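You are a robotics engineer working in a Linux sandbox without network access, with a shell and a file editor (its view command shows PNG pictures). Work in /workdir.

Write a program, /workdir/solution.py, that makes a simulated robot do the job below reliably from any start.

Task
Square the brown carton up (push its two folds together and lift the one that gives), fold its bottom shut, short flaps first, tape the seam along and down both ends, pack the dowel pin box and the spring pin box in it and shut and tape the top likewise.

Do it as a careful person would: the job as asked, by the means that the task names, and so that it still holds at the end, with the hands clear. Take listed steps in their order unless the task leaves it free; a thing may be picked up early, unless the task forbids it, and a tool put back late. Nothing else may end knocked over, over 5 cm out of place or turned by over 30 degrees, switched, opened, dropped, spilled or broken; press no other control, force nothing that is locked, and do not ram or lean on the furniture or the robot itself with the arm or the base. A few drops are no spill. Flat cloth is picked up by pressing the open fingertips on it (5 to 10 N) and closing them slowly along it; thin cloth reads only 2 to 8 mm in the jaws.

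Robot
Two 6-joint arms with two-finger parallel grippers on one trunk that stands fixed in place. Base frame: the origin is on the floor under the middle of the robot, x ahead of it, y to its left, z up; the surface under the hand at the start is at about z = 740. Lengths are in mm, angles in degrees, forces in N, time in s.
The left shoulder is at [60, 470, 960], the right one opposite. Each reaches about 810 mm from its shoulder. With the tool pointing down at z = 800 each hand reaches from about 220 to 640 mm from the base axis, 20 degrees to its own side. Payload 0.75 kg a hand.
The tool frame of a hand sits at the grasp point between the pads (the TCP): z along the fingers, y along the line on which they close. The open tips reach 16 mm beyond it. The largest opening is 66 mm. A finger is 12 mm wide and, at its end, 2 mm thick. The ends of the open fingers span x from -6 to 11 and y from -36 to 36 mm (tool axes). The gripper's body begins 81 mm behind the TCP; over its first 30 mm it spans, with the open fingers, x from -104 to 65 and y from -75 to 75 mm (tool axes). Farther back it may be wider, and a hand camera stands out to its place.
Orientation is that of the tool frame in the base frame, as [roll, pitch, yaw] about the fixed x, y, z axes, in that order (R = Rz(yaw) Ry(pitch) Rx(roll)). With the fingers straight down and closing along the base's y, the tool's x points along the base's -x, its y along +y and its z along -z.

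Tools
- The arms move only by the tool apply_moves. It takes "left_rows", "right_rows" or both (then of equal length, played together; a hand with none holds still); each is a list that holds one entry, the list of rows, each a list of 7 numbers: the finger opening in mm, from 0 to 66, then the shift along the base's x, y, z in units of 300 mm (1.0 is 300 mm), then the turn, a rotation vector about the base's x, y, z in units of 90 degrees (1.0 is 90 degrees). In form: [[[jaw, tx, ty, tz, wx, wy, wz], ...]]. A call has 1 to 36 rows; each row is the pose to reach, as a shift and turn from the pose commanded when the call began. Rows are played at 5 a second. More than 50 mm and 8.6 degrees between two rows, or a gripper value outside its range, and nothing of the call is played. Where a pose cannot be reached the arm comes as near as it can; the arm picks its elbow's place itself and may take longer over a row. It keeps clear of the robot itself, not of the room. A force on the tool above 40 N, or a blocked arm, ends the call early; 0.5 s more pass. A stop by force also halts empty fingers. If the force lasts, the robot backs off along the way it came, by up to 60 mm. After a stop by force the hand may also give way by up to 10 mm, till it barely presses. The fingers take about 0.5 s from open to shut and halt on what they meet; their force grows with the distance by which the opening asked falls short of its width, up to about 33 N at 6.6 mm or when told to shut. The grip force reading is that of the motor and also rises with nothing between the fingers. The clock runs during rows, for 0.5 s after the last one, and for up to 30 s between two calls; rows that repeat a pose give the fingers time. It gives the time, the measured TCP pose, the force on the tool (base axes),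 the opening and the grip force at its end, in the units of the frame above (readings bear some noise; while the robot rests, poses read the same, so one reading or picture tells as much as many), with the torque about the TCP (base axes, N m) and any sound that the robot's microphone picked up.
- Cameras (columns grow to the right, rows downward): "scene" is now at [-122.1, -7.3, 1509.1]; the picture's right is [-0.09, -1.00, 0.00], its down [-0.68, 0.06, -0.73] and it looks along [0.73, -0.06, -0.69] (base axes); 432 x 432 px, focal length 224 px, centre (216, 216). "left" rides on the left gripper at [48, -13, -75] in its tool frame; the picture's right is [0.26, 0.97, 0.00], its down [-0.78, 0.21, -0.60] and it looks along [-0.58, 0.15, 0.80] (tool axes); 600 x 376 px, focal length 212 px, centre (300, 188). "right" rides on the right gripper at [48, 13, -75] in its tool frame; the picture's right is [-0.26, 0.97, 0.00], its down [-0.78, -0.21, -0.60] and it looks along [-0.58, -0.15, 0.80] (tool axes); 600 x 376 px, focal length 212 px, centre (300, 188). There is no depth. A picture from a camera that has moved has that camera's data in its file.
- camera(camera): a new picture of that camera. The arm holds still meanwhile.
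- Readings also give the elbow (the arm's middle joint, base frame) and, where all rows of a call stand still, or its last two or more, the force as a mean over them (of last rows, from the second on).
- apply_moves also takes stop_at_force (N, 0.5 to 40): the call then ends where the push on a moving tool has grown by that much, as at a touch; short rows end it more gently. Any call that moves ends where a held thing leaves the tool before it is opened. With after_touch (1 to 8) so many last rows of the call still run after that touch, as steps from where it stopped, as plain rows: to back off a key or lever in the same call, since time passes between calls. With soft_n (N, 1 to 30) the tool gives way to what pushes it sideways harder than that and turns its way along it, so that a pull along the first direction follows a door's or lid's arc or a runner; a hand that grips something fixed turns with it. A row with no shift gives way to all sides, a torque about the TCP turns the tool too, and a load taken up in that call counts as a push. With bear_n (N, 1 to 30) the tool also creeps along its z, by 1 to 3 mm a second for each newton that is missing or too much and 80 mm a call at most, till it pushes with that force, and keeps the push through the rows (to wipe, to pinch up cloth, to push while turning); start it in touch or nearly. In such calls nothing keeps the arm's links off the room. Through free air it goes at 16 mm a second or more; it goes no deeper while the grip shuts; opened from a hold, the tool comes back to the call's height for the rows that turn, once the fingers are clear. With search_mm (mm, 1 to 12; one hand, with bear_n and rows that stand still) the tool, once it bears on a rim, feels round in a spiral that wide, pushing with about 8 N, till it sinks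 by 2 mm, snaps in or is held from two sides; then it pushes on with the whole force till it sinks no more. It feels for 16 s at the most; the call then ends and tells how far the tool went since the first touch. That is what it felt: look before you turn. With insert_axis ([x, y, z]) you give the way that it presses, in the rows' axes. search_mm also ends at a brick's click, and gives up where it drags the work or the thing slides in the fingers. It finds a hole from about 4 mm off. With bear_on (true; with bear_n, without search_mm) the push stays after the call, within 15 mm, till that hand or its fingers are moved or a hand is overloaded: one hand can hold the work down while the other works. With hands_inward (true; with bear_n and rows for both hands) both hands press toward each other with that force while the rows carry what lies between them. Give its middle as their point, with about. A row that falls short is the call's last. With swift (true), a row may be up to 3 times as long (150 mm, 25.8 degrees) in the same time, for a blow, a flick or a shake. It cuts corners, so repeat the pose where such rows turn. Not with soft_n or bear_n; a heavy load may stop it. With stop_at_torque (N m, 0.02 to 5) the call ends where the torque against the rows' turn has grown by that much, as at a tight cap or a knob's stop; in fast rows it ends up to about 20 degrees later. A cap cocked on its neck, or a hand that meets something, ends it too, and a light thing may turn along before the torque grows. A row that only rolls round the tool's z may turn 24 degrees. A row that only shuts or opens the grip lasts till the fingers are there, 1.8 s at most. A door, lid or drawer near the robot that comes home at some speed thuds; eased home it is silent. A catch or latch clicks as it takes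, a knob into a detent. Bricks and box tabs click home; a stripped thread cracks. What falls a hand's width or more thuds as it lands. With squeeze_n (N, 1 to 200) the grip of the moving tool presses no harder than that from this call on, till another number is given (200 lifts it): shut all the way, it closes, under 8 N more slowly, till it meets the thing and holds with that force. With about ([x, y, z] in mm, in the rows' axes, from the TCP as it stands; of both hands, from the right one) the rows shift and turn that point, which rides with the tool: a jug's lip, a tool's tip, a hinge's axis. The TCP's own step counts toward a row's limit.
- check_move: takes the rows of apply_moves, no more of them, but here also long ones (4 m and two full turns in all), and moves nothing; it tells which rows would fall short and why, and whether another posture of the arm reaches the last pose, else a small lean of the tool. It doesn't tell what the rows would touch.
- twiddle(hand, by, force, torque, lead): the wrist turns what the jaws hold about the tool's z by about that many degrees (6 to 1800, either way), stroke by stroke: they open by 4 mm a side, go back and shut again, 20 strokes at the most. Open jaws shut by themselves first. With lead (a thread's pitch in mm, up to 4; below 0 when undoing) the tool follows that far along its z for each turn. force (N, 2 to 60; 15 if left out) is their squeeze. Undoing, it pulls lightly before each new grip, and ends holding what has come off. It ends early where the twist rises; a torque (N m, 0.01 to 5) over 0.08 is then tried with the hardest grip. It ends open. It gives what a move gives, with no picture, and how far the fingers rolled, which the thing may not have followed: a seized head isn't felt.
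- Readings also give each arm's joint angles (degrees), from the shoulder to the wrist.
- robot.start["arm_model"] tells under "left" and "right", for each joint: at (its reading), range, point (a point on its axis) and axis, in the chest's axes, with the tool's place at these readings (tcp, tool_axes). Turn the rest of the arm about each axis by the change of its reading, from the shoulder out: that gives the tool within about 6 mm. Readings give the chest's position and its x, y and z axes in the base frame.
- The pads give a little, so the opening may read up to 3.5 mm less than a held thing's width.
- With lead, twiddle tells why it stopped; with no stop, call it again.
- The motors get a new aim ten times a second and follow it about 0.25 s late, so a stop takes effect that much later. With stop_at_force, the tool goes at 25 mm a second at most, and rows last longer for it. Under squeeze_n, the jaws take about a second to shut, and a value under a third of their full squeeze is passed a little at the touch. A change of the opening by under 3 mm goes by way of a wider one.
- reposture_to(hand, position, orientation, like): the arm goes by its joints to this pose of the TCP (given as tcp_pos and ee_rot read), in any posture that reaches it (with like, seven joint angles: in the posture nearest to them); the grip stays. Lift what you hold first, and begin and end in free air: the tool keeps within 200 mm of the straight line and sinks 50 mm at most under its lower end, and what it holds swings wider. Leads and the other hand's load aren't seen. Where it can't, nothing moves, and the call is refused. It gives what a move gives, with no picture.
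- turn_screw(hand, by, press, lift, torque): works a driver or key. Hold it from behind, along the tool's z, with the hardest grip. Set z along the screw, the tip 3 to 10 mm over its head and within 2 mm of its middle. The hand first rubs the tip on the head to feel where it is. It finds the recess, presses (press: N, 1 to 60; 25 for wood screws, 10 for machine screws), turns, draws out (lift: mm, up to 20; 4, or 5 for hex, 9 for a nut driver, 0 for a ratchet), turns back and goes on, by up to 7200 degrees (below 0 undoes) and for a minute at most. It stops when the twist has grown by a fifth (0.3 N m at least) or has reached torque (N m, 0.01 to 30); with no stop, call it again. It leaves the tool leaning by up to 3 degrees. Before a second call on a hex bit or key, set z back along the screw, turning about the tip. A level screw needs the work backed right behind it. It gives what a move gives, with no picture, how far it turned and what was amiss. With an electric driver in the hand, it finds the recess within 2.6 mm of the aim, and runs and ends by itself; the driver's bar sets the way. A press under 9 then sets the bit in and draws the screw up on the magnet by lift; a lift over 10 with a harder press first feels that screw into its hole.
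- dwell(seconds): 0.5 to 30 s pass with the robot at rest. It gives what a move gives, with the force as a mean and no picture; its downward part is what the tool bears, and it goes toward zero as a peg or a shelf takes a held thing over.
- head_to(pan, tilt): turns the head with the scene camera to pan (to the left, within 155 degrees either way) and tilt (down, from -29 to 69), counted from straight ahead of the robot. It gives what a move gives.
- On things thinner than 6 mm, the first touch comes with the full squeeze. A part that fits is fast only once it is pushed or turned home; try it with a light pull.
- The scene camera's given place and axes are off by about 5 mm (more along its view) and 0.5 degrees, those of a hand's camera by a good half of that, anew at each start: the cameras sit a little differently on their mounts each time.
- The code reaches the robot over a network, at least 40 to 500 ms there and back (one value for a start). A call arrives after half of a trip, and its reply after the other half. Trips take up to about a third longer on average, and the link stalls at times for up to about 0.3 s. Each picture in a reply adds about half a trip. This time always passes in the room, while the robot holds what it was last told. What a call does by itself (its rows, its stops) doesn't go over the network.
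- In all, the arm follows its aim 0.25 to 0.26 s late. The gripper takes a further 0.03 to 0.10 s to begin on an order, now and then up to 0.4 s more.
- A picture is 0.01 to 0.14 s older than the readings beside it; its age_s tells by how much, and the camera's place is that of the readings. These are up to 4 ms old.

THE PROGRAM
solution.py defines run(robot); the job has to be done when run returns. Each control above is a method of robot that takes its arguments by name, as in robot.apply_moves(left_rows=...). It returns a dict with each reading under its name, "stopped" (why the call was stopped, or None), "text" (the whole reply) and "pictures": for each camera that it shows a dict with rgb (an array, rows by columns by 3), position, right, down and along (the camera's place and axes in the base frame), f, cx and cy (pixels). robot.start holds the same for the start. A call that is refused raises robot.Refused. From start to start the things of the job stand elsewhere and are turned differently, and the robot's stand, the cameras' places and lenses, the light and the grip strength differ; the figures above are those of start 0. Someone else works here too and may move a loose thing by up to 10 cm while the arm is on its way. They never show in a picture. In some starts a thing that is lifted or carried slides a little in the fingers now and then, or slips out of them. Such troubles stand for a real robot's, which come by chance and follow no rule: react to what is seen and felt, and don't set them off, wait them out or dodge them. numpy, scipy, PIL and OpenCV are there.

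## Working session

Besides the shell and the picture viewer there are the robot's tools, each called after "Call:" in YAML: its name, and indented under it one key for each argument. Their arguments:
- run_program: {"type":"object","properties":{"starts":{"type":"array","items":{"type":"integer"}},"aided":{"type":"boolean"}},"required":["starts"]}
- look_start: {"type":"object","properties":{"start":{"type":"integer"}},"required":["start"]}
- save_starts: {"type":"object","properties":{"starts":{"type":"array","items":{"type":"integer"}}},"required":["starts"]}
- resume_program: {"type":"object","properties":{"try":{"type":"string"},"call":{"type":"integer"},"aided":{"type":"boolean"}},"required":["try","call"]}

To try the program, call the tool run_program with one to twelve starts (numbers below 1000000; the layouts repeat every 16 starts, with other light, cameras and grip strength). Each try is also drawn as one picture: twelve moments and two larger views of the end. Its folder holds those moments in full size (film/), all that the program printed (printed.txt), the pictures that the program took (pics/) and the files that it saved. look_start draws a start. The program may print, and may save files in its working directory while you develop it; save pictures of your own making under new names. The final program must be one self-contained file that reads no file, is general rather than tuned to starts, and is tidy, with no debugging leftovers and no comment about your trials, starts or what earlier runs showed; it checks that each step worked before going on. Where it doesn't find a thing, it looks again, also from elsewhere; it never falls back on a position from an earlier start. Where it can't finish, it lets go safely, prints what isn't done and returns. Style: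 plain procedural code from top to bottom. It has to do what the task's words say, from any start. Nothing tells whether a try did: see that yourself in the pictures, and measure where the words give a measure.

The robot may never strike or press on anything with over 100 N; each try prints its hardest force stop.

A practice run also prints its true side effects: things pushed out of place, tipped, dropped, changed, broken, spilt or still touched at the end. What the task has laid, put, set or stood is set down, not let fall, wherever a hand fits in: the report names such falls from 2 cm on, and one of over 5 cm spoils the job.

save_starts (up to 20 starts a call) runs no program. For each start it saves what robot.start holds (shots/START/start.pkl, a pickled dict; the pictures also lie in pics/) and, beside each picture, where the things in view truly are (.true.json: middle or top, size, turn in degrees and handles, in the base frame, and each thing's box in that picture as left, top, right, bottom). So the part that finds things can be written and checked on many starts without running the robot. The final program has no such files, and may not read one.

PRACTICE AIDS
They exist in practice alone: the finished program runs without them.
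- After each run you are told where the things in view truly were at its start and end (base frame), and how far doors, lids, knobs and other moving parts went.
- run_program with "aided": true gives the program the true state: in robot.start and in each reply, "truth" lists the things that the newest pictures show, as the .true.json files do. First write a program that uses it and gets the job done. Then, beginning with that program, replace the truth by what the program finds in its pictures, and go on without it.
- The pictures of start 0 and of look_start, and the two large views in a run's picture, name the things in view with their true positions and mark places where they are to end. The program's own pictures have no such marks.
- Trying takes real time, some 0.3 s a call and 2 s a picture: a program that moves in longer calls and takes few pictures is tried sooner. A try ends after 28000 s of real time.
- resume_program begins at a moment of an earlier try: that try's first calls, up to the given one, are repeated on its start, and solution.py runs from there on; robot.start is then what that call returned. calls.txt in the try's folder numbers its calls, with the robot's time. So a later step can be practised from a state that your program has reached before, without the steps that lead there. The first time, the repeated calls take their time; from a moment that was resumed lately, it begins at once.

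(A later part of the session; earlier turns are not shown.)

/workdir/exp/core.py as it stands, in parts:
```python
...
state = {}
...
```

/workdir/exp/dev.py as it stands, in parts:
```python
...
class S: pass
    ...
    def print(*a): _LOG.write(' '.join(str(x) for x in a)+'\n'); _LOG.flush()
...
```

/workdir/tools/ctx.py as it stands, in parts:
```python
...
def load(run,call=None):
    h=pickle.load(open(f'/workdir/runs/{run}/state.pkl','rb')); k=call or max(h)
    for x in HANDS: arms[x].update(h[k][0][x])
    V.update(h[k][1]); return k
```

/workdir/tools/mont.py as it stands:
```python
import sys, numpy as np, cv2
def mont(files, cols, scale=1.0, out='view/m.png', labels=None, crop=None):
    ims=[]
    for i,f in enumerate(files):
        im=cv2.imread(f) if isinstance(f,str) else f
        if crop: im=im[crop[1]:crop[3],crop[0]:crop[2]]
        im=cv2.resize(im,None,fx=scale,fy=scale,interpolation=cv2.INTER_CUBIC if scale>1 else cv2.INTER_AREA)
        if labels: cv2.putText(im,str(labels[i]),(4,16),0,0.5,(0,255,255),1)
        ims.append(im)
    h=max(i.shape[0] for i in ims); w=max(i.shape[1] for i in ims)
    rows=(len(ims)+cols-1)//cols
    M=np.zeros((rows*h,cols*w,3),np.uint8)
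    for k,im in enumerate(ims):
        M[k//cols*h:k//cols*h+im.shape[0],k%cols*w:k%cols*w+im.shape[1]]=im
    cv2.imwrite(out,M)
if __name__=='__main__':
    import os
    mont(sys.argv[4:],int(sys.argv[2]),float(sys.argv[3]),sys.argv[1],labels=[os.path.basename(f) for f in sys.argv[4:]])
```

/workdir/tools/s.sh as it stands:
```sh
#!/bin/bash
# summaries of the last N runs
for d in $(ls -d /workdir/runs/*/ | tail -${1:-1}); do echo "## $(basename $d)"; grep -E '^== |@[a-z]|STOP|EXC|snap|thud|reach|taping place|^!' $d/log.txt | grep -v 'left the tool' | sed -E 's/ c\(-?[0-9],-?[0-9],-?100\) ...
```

```bash
cd /workdir; tools/s.sh 6
```

```text
## 082_start1
|0@0 C(377,-110,747) a(0,100,0) c(100,0,0) th2 C(377,-110,747) a(0,100,0) c(100,0,0) th2 C(347,-189,746) a(1,100,0) c(100,-1,0) th2 |1@42 C(343,-124,814) a(4,100,0) c(100,-4,0) |2@80 C(330,-24,861) a(1,100,0) |3@100 C(323,-23,861) a(2,100,0) |4@130 C(329,-14,861) a(12,99,0) bb=50 bt=2 fb=53 |5@152 C(317,-19,861) a(74,67,0) bb=50 fb=53 |6@173 C(321,-24,861) a(74,67,0) bt=5 ft=-3 [206] STOP stopped in row 4 (left hand): the force on the tool passed its limit at 40 N (the readings EXC move:return play({h: p[1:] for h, p in plan.items()}, hold, **opt | play:ok=_play(*a,**k); mark(); return ok | play:raise Trouble(reply["stopped"] or "a pose was out of reach") <run_path>.Trouble: 
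## 082_start10
|0@0 C(398,-2,747) a(-19,98,0) c(98,19,0) th2 C(348,-117,747) a(0,100,0) c(100,0,0) th2 |1@19 C(339,-57,814) a(-4,100,0) c(100,4,0) |2@55 C(338,-39,861) a(-10,100,0) th85 |3@75 C(325,-42,861) a(-24,97,0) |4@105 C(327,-35,861) a(-19,98,0) bb=50 bt=2 fb=53 |5@125 C(311,6,861) a(68,73,0) bb=50 fb=53 |6@149 C(316,2,861) a(68,73,0) bt=5 ft=-4 ~snap C(312,5,861) a(68,73,0) |7@213 C(344,-43,861) a(-1,100,0) |8@233 C(374,-43,813) a(-8,100,0) c(-100,-8,0) |9@260 C(333,-28,793) a(-5,100,0) |10@280 C(340,-15,792) a(-8,100,0) bt=-66 ft=-20 lt=-18 rt=-26 |11@302 ! dowel (638,197) l (545,170) 13 ! dowel (542,173) l (542,173) 49 C(340,-16,792) a(-8,100,0) bt=-66 ft=-20 lt=-18 rt=-26 ! in ['(34,-6)764.0', '(56,-296)757.0'] |12@341 ! spring (631,62) l (530,150) 30 ! spring (521,153) l (521,153) 39 C(339,-9,792) a(-7,100,0) bt=-66 ft=-20 lt=-18 rt=-26 ! in ['(34,-5)764.0', '(-23,2)763.0'] |13@376 C(338,-11,792) a(-9,100,0) bt=-66 ft=-20 |14@405 C(337,-11,792) a(-8,100,0) bt=44 ft=50 |15@425 C(300,32,792) a(74,67,0) bt=43 ft=50 |16@446 C(301,30,792) a(74,67,0) ~snap C(301,30,792) a(74,67,0) |17@512 
## 082_start12
|0@0 C(381,158,747) a(-31,95,0) c(95,31,0) th2 C(349,-116,746) a(-3,100,0) c(100,3,0) th2 |1@21 C(349,-45,813) a(-4,100,0) c(100,4,0) |2@57 C(333,-52,861) a(4,100,0) th86 |3@77 C(326,-53,861) a(-6,100,0) |4@108 C(325,-49,861) a(-3,100,0) bb=50 bt=2 fb=53 |5@128 C(314,6,861) a(70,72,0) bb=50 fb=53 |6@149 C(315,5,861) a(70,72,0) bb=86 bt=3 ~snap C(314,7,861) a(70,72,0) |7@216 C(339,-43,861) a(1,100,0) |8@238 C(377,-43,814) a(-4,100,-2) c(-100,-4,0) |9@264 C(330,-40,792) a(6,100,0) |10@284 C(347,-42,792) a(-2,100,0) bt=-58 ft=-17 lt=-18 rt=-18 |11@306 ! spring (575,235) l (575,235) 89 C(347,-42,792) a(-2,100,0) bt=-58 ft=-17 lt=-18 rt=-18 ! in ['(107,-263)757.0', '(29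,-2)764.0'] |12@328 ! dowel (608,69) l (530,150) 39 ! dowel (525,158) l (525,158) 53 C(347,-37,792) a(-2,100,0) bt=-58 ft=-17 lt=-18 rt=-18 ! in ['(-28,2)764.0', '(32,-1)764.0'] |13@365 C(348,-38,792) a(-1,100,0) bt=-58 ft=-17 lt=77 |14@395 C(343,-35,792) a(10,99,0) bt=47 ft=51 |15@417 C(326,9,792) a(72,70,0) bt=47 ft=51 |16@438 C(326,8,792) a(72,69,0) ~snap, ~snap C(326,9,792) a(72,69,0) |17@505 
## 082_start15
|0@0 C(419,88,747) a(-56,83,0) c(83,56,0) th2 C(346,-122,747) a(1,100,0) c(100,-1,0) th2 |1@19 C(343,-57,814) a(1,100,0) c(100,-1,0) |2@56 C(338,-49,861) a(2,100,0) |3@76 C(332,-56,861) a(-3,100,0) lb=79 |4@106 C(330,-57,861) a(0,100,0) bb=50 fb=53 |5@127 C(315,1,861) a(71,70,0) bb=50 fb=52 |6@149 C(316,2,861) a(71,70,0) bt=2 ~snap C(314,3,861) a(70,71,0) |7@212 C(333,-46,861) a(0,100,0) |8@232 C(364,-45,813) a(-2,100,0) c(-100,-2,0) |9@259 C(329,-31,792) a(10,99,0) |10@279 EXC main:if stage(10,'spread'): spread_flaps(true_stance()); look('sp | spread_flaps:move(**routes, step=6) | move:raise Trouble(f"the {h} hand cannot reach {then[h][0].round( <run_path>.Trouble: the 
## 082_start3
|0@0 C(433,182,747) a(-49,87,0) c(87,49,0) th2 C(351,-114,747) a(-2,100,0) c(100,2,0) th2 |1@21 C(349,-52,814) a(-4,100,0) c(100,4,0) |2@59 C(333,-34,861) a(-2,100,0) th86 |3@81 C(326,-39,861) a(-10,99,0) lb=81 |4@110 C(326,-35,861) a(-3,100,0) bb=50 fb=53 |5@130 C(319,-4,861) a(70,71,0) bb=50 fb=52 |6@153 C(321,-6,861) a(70,71,0) bt=4 ~snap C(314,-4,861) a(67,74,0) |7@221 C(328,-46,861) a(0,100,0) |8@242 C(374,-44,813) a(-6,100,-1) c(-100,-6,1) |9@269 C(331,-21,792) a(5,100,0) |10@290 C(343,-27,792) a(-2,100,0) bt=-60 ft=-19 lt=-19 rt=-18 |11@315 ! dowel (632,224) l (545,230) 87 ! dowel (539,235) l (539,235) 99 C(344,-27,792) a(-2,100,0) bt=-60 ft=-19 lt=-19 rt=-18 ! in ['(25,2)763.0',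 '(-44,-206)757.0'] |12@353 ! spring (550,-67) r (530,-150) 18 ! spring (526,-153) r (526,-153) 33 C(344,-23,792) a(-3,100,0) bt=-60 ft=-19 lt=-19 rt=-18 ! in ['(25,1)763.0', '(-34,-4)764.0'] |13@388 C(346,-31,792) a(-2,100,0) bt=-59 ft=-19 lt=84 |14@418 C(342,-31,792) a(0,100,0) bt=47 ft=50 |15@439 [453] STOP stopped in row 1 (left hand): the force on the tool passed its limit at 42 N (the readings EXC move:return play({h: p[1:] for h, p in plan.items()}, hold, **opt | play:ok=_play(*a,**k); mark(); return ok | play:raise Trouble(reply["stopped"] or "a pose was out of reach") <run_path>.Trouble: 
## 082_start9
|0@0 C(411,31,747) a(22,98,0) c(98,-22,0) th2 C(347,-116,747) a(0,100,0) c(100,0,0) th2 |1@20 C(342,-51,814) a(-2,100,0) c(100,2,0) |2@57 EXC call:reply = getattr(state["robot"], name)(**args) | call:return self._answer() | _answer:raise Refused(got["refused"]) Refused: it found no way there; nothing moved 
```

```bash
cd /workdir
sed -n '/== 6 /,$p' runs/082_start1/log.txt | tail -8 | cut -c1-170; echo; sed -n '/== 15 /,$p' runs/082_start3/log.txt | cut -c1-200;  echo; sed -n '/== 16 /,/== 17/p' runs/082_start12/log.txt | cut -c1-130 | tail -32; grep -A1 pinch runs/082_start{3,15,12}/log.txt -h | grep -v '^--' | sed -E 's/.*th[0-9]+//' | paste - - | cut -c1-150; tail -3 runs/082_start9/log.txt | cut -c1-200
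```

```text
[196] gun: L (474,164,761) d(-1,1,-1) F(4,-3,7) o22.4
   lifted 21.9 17.3 (142,34,132)(0,-1,4)
   lifted 21.8 32.9 (144,35,132)(0,-1,4)
[201] (-120, 105, 60, 60)b(-1,1,-2) felt(-119,59,107) true(-103,66,94) al63 gz(1,-2)
   hold (138,40,132)(-1,-1,4)
[205] (-134, -48, 94, -7)b(0,-1,0) felt(-134,-6,-48) true(-127,-8,-46) al95 gz(-2,-1)
   [206] STOP stopped in row 4 (left hand): the force on the tool passed its limit at 40 N (the readings
EXC move:return play({h: p[1:] for h, p in plan.items()}, hold, **opt | play:ok=_play(*a,**k); mark(); return ok | play:raise Trouble(reply["stopped"] or "a pose was out 

== 15 slew @439
   room [12, 11]
   [453] STOP stopped in row 1 (left hand): the force on the tool passed its limit at 42 N (the readings
EXC move:return play({h: p[1:] for h, p in plan.items()}, hold, **opt | play:ok=_play(*a,**k); mark(); return ok | play:raise Trouble(reply["stopped"] or "a pose was out of reach") <run_path>.Trouble:

[470] (-134, -48, 94, -7)b(1,-1,1) felt(-135,-6,-49) true(-119,4,-51) al96 gz(-2,2)
   ~rip
[471] (-86, -48, 94, -7)b(23,-4,2) felt(-109,-3,-50) true(-116,8,-57) al87 gz(-3,2)
   ~snap, rip, rip
[472] (-86, -5, 94, -7)b(22,-6,5) felt(-108,-1,-10) true(-115,7,-16) al87 gz(-3,2)
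   ~rip
[473] (-92, 24, 85, -3)b(2,-1,3) felt(-94,-2,21) true(-86,6,16) al86 gz(0,2)
[474] (-80, -8, 78)b(8,7,-23) felt(-88,-7,15) true(-82,2,11) al77 gz(1,0)
   ~rip
[475] (-72, -8, 78)b(11,7,-23) felt(-83,-7,15) true(-77,2,12) al77 gz(0,0)
[476] (-72, -8, 78)b(5,5,-19) felt(-77,-5,15) true(-72,5,12) al77 gz(-1,1)
   ~rip
[477] (-35, -8, 78)b(9,6,-18) felt(-44,-6,14) true(-41,4,12) al77 gz(-1,1)
[480] hold: R (304,-80,861) d(-1,3,15) F(-6,-9,19)
      C(326,9,792) a(72,69,0) c(0,0,100) th87 bt=90 fb=90 ft=90 rt=92
   ~rip, rip, rip, rip
   ~rip
[482] (100, -12, 50)b(6,3,-6) felt(94,-3,-2) true(87,-2,12) al46 gz(0,0)
[483] (130, -10, 42)b(2,-1,1) felt(128,1,-7) true(126,-5,6) al41 gz(0,-2)
[484] (124, -12, 3)b(2,0,-2) felt(122,0,-10) true(128,-3,6) al3 gz(-1,-4)
[485] (104, -12, 3)b(0,0,1) felt(104,0,-13) true(110,-3,5) al2 gz(-1,-4)
[486] (104, -12, 3)b(0,1,-6) felt(94,-1,-6) true(102,-7,11) al2 gz(-2,-4)
[487] (104, -12, 3)b(2,0,-6) felt(82,0,-6) true(89,-5,13) al1 gz(-1,-3)
   ~rip
[488] (104, -44, 3)b(2,3,-17) felt(72,-3,-27) true(79,-4,11) al-6 gz(-1,0)
   ~rip, rip, rip
[490] (114, -46, 78)b(16,17,-34) felt(68,-17,-12) true(18,42,15) al57 gz(-9,19)
   ~snap
[491] (100, 110, 60, 200)b(-2,-1,2) felt(72,201,108) true(78,262,123) al62 gz(5,17)
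     @taped C(326,9,792) a(72,69,0) c(0,0,100) th87 bt=90 ft=90
       ape gun:(421,469,769) yaw9 tilt0
== 17 end @505
[94] pinch: R (344,-133,901) d(1,3,5) F(-2,-3,0)	 rb=159
[103] pinch: L (339,62,912) d(1,-7,16) F(-2,1,1)	 lb=132 rb=131
[402] pinch: R (357,-123,833) d(2,2,4) F(2,2,2)	 bb=90 bt=-59 fb=90 ft=-19 lb=90 lt=-13 rb=90 rt=156
[411] pinch: L (352,71,844) d(3,-8,14) F(1,-1,2)	 bb=90 bt=-59 fb=90 ft=-19 lb=90 lt=133 rb=90 rt=122
[90] pinch: R (344,-151,902) d(0,0,6) F(1,2,0)	 rb=159
[99] pinch: L (348,46,912) d(0,-6,16) F(6,-13,-1) o13.2	 lb=134 rb=136
[92] pinch: R (338,-154,902) d(2,0,6) F(5,8,0)	 rb=157
[101] pinch: L (348,45,910) d(3,-5,14) F(1,-2,2)	 lb=143 rb=133
[379] pinch: R (358,-141,831) d(1,-2,2) F(8,6,-7) o13.6	 bb=90 bt=-58 fb=90 ft=-17 lb=90 lt=-10 rb=90 rt=156
[388] pinch: L (357,59,843) d(4,-5,13) F(-2,2,2) o13.4	 bb=90 bt=-58 fb=90 ft=-17 lb=90 lt=135 rb=90 rt=124
== 2 down @57
   room False [-55, -24, 11, -55] (98,22,122,-87,63,60) (44,30,66,16,71,-47)
EXC call:reply = getattr(state["robot"], name)(**args) | call:return self._answer() | _answer:raise Refused(got["refused"]) Refused: it found no way there; nothing moved
```

```bash
cd /workdir; python - <<'E'
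import pickle,numpy as np
for run,a,b in(('082_start3',88,98),('081_start5',82,95)):
  r=pickle.load(open(f'runs/{run}/reads.pkl','rb')); H=pickle.load(open(f'runs/{run}/state.pkl','rb'))
  for k in range(a,b):
    x=r[k]; print(k,x['left_tcp_pos'],H[k][0]['left']['sent'][0].round(1),x['right_tcp_pos'],H[k][0]['right']['sent'][0].round(1),(x['stopped'] or '')[11:23])
r=pickle.load(open(f'runs/082_start3/reads.pkl','rb'))
for k in range(446,454): x=r[k]; print(k,x['left_tcp_pos'],x['left_force'],x['right_force'],x['left_joint angles'])
r=pickle.load(open(f'runs/082_start1/reads.pkl','rb'))
for k in range(204,207): x=r[k]; print(k,x['left_tcp_pos'],x['left_force'],x['left_joint angles'])
E
```

```text
88 [338.8, 107.4, 908.6] [340.9 104.3 912.9] [344.8, -139.7, 899.9] [ 345.1 -138.4  899.5] 
89 [339.0, 107.2, 908.6] [340.9 104.3 912.9] [343.0, -129.3, 897.7] [ 344.7 -126.8  899.8] 
90 [339.3, 107.0, 908.9] [339.3 107.  908.9] [343.2, -129.4, 897.4] [ 343.2 -129.4  897.4] row 3 (right
91 [340.0, 106.5, 909.8] [340.  106.5 909.8] [343.0, -131.6, 901.5] [ 343.  -131.6  901.5] row 3 (right
92 [339.5, 106.3, 909.7] [340.9 104.3 912.9] [343.8, -132.3, 901.7] [ 344.5 -134.8  911.1] 
93 [340.1, 105.7, 910.4] [340.1 105.7 910.4] [343.9, -133.2, 901.2] [ 343.9 -133.2  901.2] row 3 (right
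94 [339.9, 105.9, 910.0] [340.1 105.7 910.4] [343.8, -133.1, 901.4] [ 343.9 -133.2  901.2] 
95 [339.9, 106.0, 909.9] [340.1 105.7 910.4] [343.8, -133.3, 904.6] [ 344.5 -136.1  911.4] 
96 [337.9, 142.7, 948.7] [338.4 140.5 961.4] [343.8, -133.7, 904.6] [ 344.5 -136.1  911.4] 
97 [341.0, 65.4, 914.9] [339.7  70.5 900.6] [344.8, -135.2, 905.2] [ 344.5 -136.1  911.4] 
82 [349.1, 91.4, 907.5] [351.1  88.  913.2] [337.7, -156.2, 898.7] [ 338.9 -155.9  899.2] 
83 [349.3, 91.2, 907.6] [351.1  88.  913.2] [338.1, -148.2, 897.1] [ 339.4 -144.2  899.5] 
84 [349.4, 91.0, 907.7] [351.1  88.  913.2] [337.9, -146.8, 896.1] [ 339.4 -143.5  900.4] row 3 (right
85 [349.4, 90.6, 908.0] [351.1  88.  913.2] [337.9, -146.3, 896.7] [ 339.4 -143.5  900.4] 
86 [349.7, 90.5, 908.3] [351.1  88.  913.2] [338.1, -148.5, 901.5] [ 338.2 -150.   909.5] row 3 (right
87 [349.8, 90.3, 908.5] [351.1  88.  913.2] [338.1, -148.7, 901.4] [ 338.2 -150.   909.5] 
88 [350.5, 90.6, 908.7] [351.1  88.  913.2] [338.8, -151.3, 902.3] [ 338.5 -152.4  909.8] row 3 (right
89 [350.3, 90.1, 909.1] [351.1  88.  913.2] [338.2, -151.8, 903.6] [ 338.5 -152.4  909.8] 
90 [351.3, 90.4, 909.4] [351.1  88.  913.2] [339.6, -153.8, 902.8] [ 338.4 -153.7  910.2] row 2 (right
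91 [351.1, 90.7, 909.6] [351.1  88.  913.2] [338.4, -154.1, 903.4] [ 338.4 -153.7  910.2] 
92 [351.2, 90.1, 910.6] [351.1  88.  913.2] [337.9, -153.6, 905.2] [ 338.4 -153.7  910.2] 
93 [351.3, 89.8, 911.1] [351.1  88.  913.2] [337.5, -152.9, 905.3] [ 338.4 -153.7  910.2] 
94 [350.7, 125.7, 950.3] [351.2 124.2 962.9] [337.5, -152.9, 905.4] [ 338.4 -153.7  910.2] 
446 [343.8, 82.0, 832.4] [1.0, 8.5, -8.6] [2.3, -8.3, -7.3] [46.3, 25.7, 0.0, 104.6, 33.7, 34.7, -69.9]
447 [357.4, 84.8, 848.5] [-9.1, 10.3, 1.7] [10.7, 2.6, -5.0] [43.4, 26.2, 0.0, 100.1, 34.0, 42.4, -78.9]
448 [369.5, 86.7, 850.1] [-9.3, 12.4, 3.8] [8.0, 3.2, -5.1] [41.1, 29.1, 0.0, 94.6, 34.0, 49.6, -87.8]
449 [383.0, 85.7, 850.3] [-10.5, 13.9, 7.9] [5.9, 3.0, -4.0] [39.5, 32.7, 0.0, 88.0, 33.0, 56.4, -95.2]
450 [395.4, 83.7, 850.3] [-10.2, 13.9, 11.1] [-8.2, -17.7, 2.8] [38.5, 37.1, 0.0, 80.0, 31.2, 64.1, -101.2]
451 [405.8, 80.2, 850.6] [-9.9, 15.9, 16.4] [-8.8, -21.0, 2.6] [38.1, 41.1, 0.0, 72.4, 29.5, 70.7, -106.7]
452 [405.9, 80.0, 850.6] [-5.6, 12.8, 23.0] [-6.8, -16.6, 0.3] [38.0, 41.2, 0.0, 72.3, 29.9, 70.8, -107.4]
453 [409.0, 78.9, 851.5] [0.3, -0.4, 2.5] [-1.8, -1.2, -0.8] [37.6, 41.2, 0.0, 72.4, 30.9, 70.0, -108.4]
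204 [249.1, -12.7, 1196.4] [-3.8, 9.8, -9.9] [65.6, 1.2, 0.0, 77.7, 10.3, 48.8, 27.0]
205 [202.9, -157.6, 1058.9] [-1.7, 25.5, -11.6] [85.2, 38.5, 0.0, 43.2, -29.9, 64.7, 43.4]
206 [208.3, -153.0, 1032.7] [-1.4, 18.7, -10.4] [84.5, 38.2, 0.0, 47.7, -29.5, 62.6, 44.1]
```

```bash
cd /workdir; for r in 082_start3 082_start15 082_start10 081_start5; do sed -n '/== 3 /,/== 4/p' runs/$r/log.txt | grep -v STOP | grep -v == | sed -E 's/ +/ /g; s/ c\([-0-9,]*\)//' | cut -c1-120 | paste - - ; done
```

```text
[88] short: L (339,107,909) d(2,-1,2) F(-4,4,3) R (345,-140,900) d(2,2,6) F(-6,-7,3)	 C(334,-36,865) a(-2,100,4) th87 ft=2 rb=122
[94] pinch: R (344,-133,901) d(1,3,5) F(-2,-3,0)	 C(327,-36,861) a(-8,100,0) th88 rb=159
[97] short: L (341,65,915) d(3,-9,21) F(-2,0,7) R (345,-135,905) d(2,1,9) F(9,10,0)	 C(328,-45,862) a(-9,100,0) th87 lb=88 rb=130
[103] pinch: L (339,62,912) d(1,-7,16) F(-2,1,1)	 C(326,-40,861) a(-10,99,0) th88 lb=132 rb=131
 @short C(326,-39,861) a(-10,99,0) th88 lb=81 rb=92	
[83] short: L (349,92,908) d(1,0,2) F(-6,5,1) R (346,-155,899) d(2,2,6) F(-6,-6,3)	 C(337,-52,864) a(2,100,3) th88 ft=2 rb=123
[90] pinch: R (344,-151,902) d(0,0,6) F(1,2,0)	 C(332,-53,862) a(-2,100,0) th87 rb=159
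[93] short: L (349,50,914) d(1,-8,20) F(-7,6,3) R (345,-152,904) d(1,-1,8) F(4,6,0)	 C(334,-60,862) a(-2,100,0) th87 lb=95 rb=134
[99] pinch: L (348,46,912) d(0,-6,16) F(6,-13,-1) o13.2	 C(332,-54,861) a(-3,100,0) th88 lb=134 rb=136
 @short C(332,-56,861) a(-3,100,0) th87 lb=79 rb=94	
[82] short: L (334,103,908) d(1,-1,1) F(-5,5,2) R (358,-143,900) d(1,2,6) F(-6,-6,5)	 C(341,-44,865) a(-7,100,4) th87 ft=2 rb=122
[89] pinch: R (357,-139,904) d(1,1,7) F(0,-2,0) o14.0	 C(327,-48,862) a(-22,98,0) th88 rb=152
[92] short: L (342,57,929) d(5,-12,35) F(-5,4,13) R (359,-142,906) d(3,-3,9) F(5,2,0) o25.4	 C(331,-57,862) a(-21,98,0) th87 fb=-2 lb=75 rb=130
[98] pinch: L (339,56,908) d(2,-7,12) F(-1,1,0) o13.7	 C(326,-44,861) a(-23,97,0) th91 lb=155 rb=134
 @short C(325,-42,861) a(-24,97,0) th92 lb=90 rb=88	
[82] short: L (349,91,908) d(2,0,1) F(-4,5,2) R (338,-156,899) d(3,2,5) F(-6,-8,1)	 C(333,-50,861) a(4,100,0) th88 ft=2 rb=123
[92] pinch: R (338,-154,905) d(3,-1,9) F(4,3,0) o13.4	 C(327,-51,862) a(-2,100,0) th86 rb=153
[95] short: L (347,49,914) d(1,-9,21) F(-1,-1,6) R (338,-152,905) d(2,0,9) F(3,4,1)	 C(328,-55,862) a(0,100,0) th87 lb=105 rb=132
[102] pinch: L (346,48,909) d(1,-4,13) F(3,-7,0)	 C(324,-48,862) a(1,100,0) th87 lb=152 rb=140
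 @short C(323,-47,861) a(1,100,0) th87 lb=98 rb=100	
```

```bash
cd /workdir; cat > tools/ts.py <<'E'
import re,glob,sys
for f in sorted(sum((glob.glob(f'/workdir/runs/{a}*/log.txt') for a in sys.argv[1:]),[])):
    L=open(f).read().split('\n'); out=''
    for l in L:
        m=re.match(r'\[\d+\] \(([-\d, .]+)\)b\(([-\d,]+)\) felt\(([-\d,]+)\) true\(([-\d,]+)\)',l)
        if 'snap' in l: out+=' SNAP'
        if not m: continue
        w,b,fe,t=[[float(x) for x in g.split(',')] for g in m.groups()]
        if w[0]==-120: out+='\n'+f[14:25]
        if (w[0],w[2]) in((-134,94),(-35,78),(130,42),(124,3)) or (w[0],w[1]) in((104,-44),(-86,-5)) or (70<w[0]<=100 and 45<w[2]<58): out+=f' |{w[0]:.0f}: b{b[0]:.0f},{b[2]:.0f} t{t[0]:.0f},{t[1]:.0f},{t[2]:.0f} e{t[0]-fe[0]:.0f},{t[2]-fe[2]:.0f}'
    print(out,end='')
print()
E
python tools/ts.py 077 080_start[29] 081 082 | cut -c1-260; python tools/mont.py view/m.png 2 0.8 runs/082_start12/*_end_*.png runs/082_start10/*_end_*.png
```

```text
077_start0/ |-35: b5,-18 t-44,2,12 e-4,-1 |100: b10,-17 t83,-3,12 e-7,5 |130: b-1,1 t134,3,-10 e3,-4 |124: b0,-1 t122,5,-22 e-2,-7 SNAP
080_start2/ |-134: b1,0 t-126,-2,-48 e9,0 |-86: b19,4 t-117,5,-13 e-12,-4 |-35: b5,-19 t-40,3,15 e0,-2 |100: b14,-20 t80,0,16 e-6,2 |130: b-1,0 t135,9,-10 e4,-7 |124: b-1,0 t123,12,-22 e-2,-10 |104: b-9,-1 t116,14,-61 e3,-18 SNAP
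080_start2/ |-134: b-2,-3 t-127,1,-46 e5,-1 |-86: b20,-1 t-117,9,-8 e-15,-4 |-35: b7,-18 t-45,2,13 e-3,-1 |100: b11,-18 t82,1,13 e-7,4 |130: b0,0 t137,5,-15 e7,-9 |124: b0,1 t123,8,-24 e-1,-11 |104: b-10,-2 t117,15,-63 e3,-21 SNAP
080_start9/ |-134: b1,-1 t-133,-6,-43 e2,4 |-86: b20,1 t-116,1,-4 e-10,2 |-35: b9,-20 t-49,1,12 e-5,0 |100: b13,-18 t68,5,11 e-19,5 |130: b4,-12 t108,9,8 e-18,6 |124: b-4,-3 t117,17,-4 e-11,5 |104: b-6,-3 t116,39,-39 e6,2 SNAP
080_start9/ |-134: b-1,1 t-130,18,-65 e3,-16 |-86: b17,5 t-115,32,-19 e-22,-9 |-35: b7,-5 t-108,64,-32 e-66,1 SNAP |100: b1,0 t98,185,-40 e-1,2 |130: b0,0 t128,183,-36 e-2,4 |124: b0,-2 t124,187,-1 e0,9 |104: b1,0 t73,189,-33 e0,11
081_start5/ |-134: b3,2 t-130,-3,-47 e7,3 |-86: b19,3 t-116,-1,-9 e-7,-1 |-35: b10,-20 t-48,0,11 e-3,-1 |100: b12,-14 t69,1,12 e-19,10 |130: b2,-4 t115,4,0 e-13,6 |124: b1,0 t115,11,-2 e-8,10 |104: b-12,-22 t110,10,5 e-6,27 SNAP
081_start5/ |-134: b-1,-1 t-127,-12,-42 e6,5 |-86: b19,5 t-115,-4,-8 e-10,2 |-35: b8,-17 t-45,-1,11 e-2,2 |100: b9,-12 t74,6,12 e-17,12 |130: b2,0 t116,5,-1 e-12,9 |124: b1,1 t116,13,0 e-7,13 |104: b-1,-21 t69,10,12 e-7,35 SNAP
082_start1/ |-134: b0,0 t-127,-8,-46 e7,2
082_start10 |-134: b2,0 t-129,-9,-42 e7,6 |-86: b19,2 t-117,-7,-7 e-17,0 |-35: b9,-22 t-45,1,12 e-1,-2 |100: b10,-11 t59,10,11 e-31,12 |130: b4,-6 t97,11,12 e-29,16 |124: b-1,-1 t110,16,5 e-15,16 |104: b-1,-14 t62,19,13 e-13,43 SNAP
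082_start10 |-134: b0,0 t-127,-14,-37 e7,11 |-86: b13,-4 t-112,-14,3 e-16,4 |-35: b7,-18 t-43,-1,12 e-1,2 |100: b4,-6 t63,10,13 e-33,19 |130: b2,-4 t101,12,11 e-27,17 |124: b1,0 t111,19,7 e-12,19 |104: b1,-13 t62,24,13 e-11,44 SNAP
082_start12 |-134: b0,-1 t-119,-4,-52 e15,-5 |-86: b21,2 t-116,-1,-16 e-9,-9 |-35: b6,-18 t-36,1,11 e5,-5 |100: b5,-9 t92,-5,12 e-3,10 |130: b-1,-1 t130,-5,7 e-1,10 |124: b0,-1 t132,-5,4 e8,15 |104: b-5,-20 t106,-2,10 e10,34 SNAP
082_start12 |-134: b1,1 t-119,4,-51 e16,-2 SNAP |-86: b22,5 t-115,7,-16 e-7,-6 |-35: b9,-18 t-41,4,12 e3,-2 |100: b6,-6 t87,-2,12 e-7,14 |130: b2,1 t126,-5,6 e-2,13 |124: b2,-2 t128,-3,6 e6,16 |104: b2,-17 t79,-4,11 e7,38 SNAP
082_start15 |-134: b0,1 t-127,-9,-49 e7,0 |-86: b20,3 t-117,0,-12 e-11,-4 |-35: b9,-21 t-45,-2,12 e-1,-1 |100: b10,-15 t77,-4,12 e-13,9 |130: b-1,1 t125,2,-9 e-6,2 |124: b0,1 t119,3,-6 e-5,7 |104: b-13,-2 t115,1,-39 e-2,3 SNAP
082_start3/ |-134: b1,1 t-123,1,-52 e12,-3 |-86: b19,4 t-116,4,-17 e-11,-8 |-35: b8,-19 t-41,5,11 e2,-4 |100: b7,-11 t86,-5,12 e-7,9 |130: b0,-1 t130,-3,1 e0,6 |124: b0,-2 t128,-6,-1 e4,9 |104: b-7,-3 t116,-8,-36 e9,5 SNAP
```

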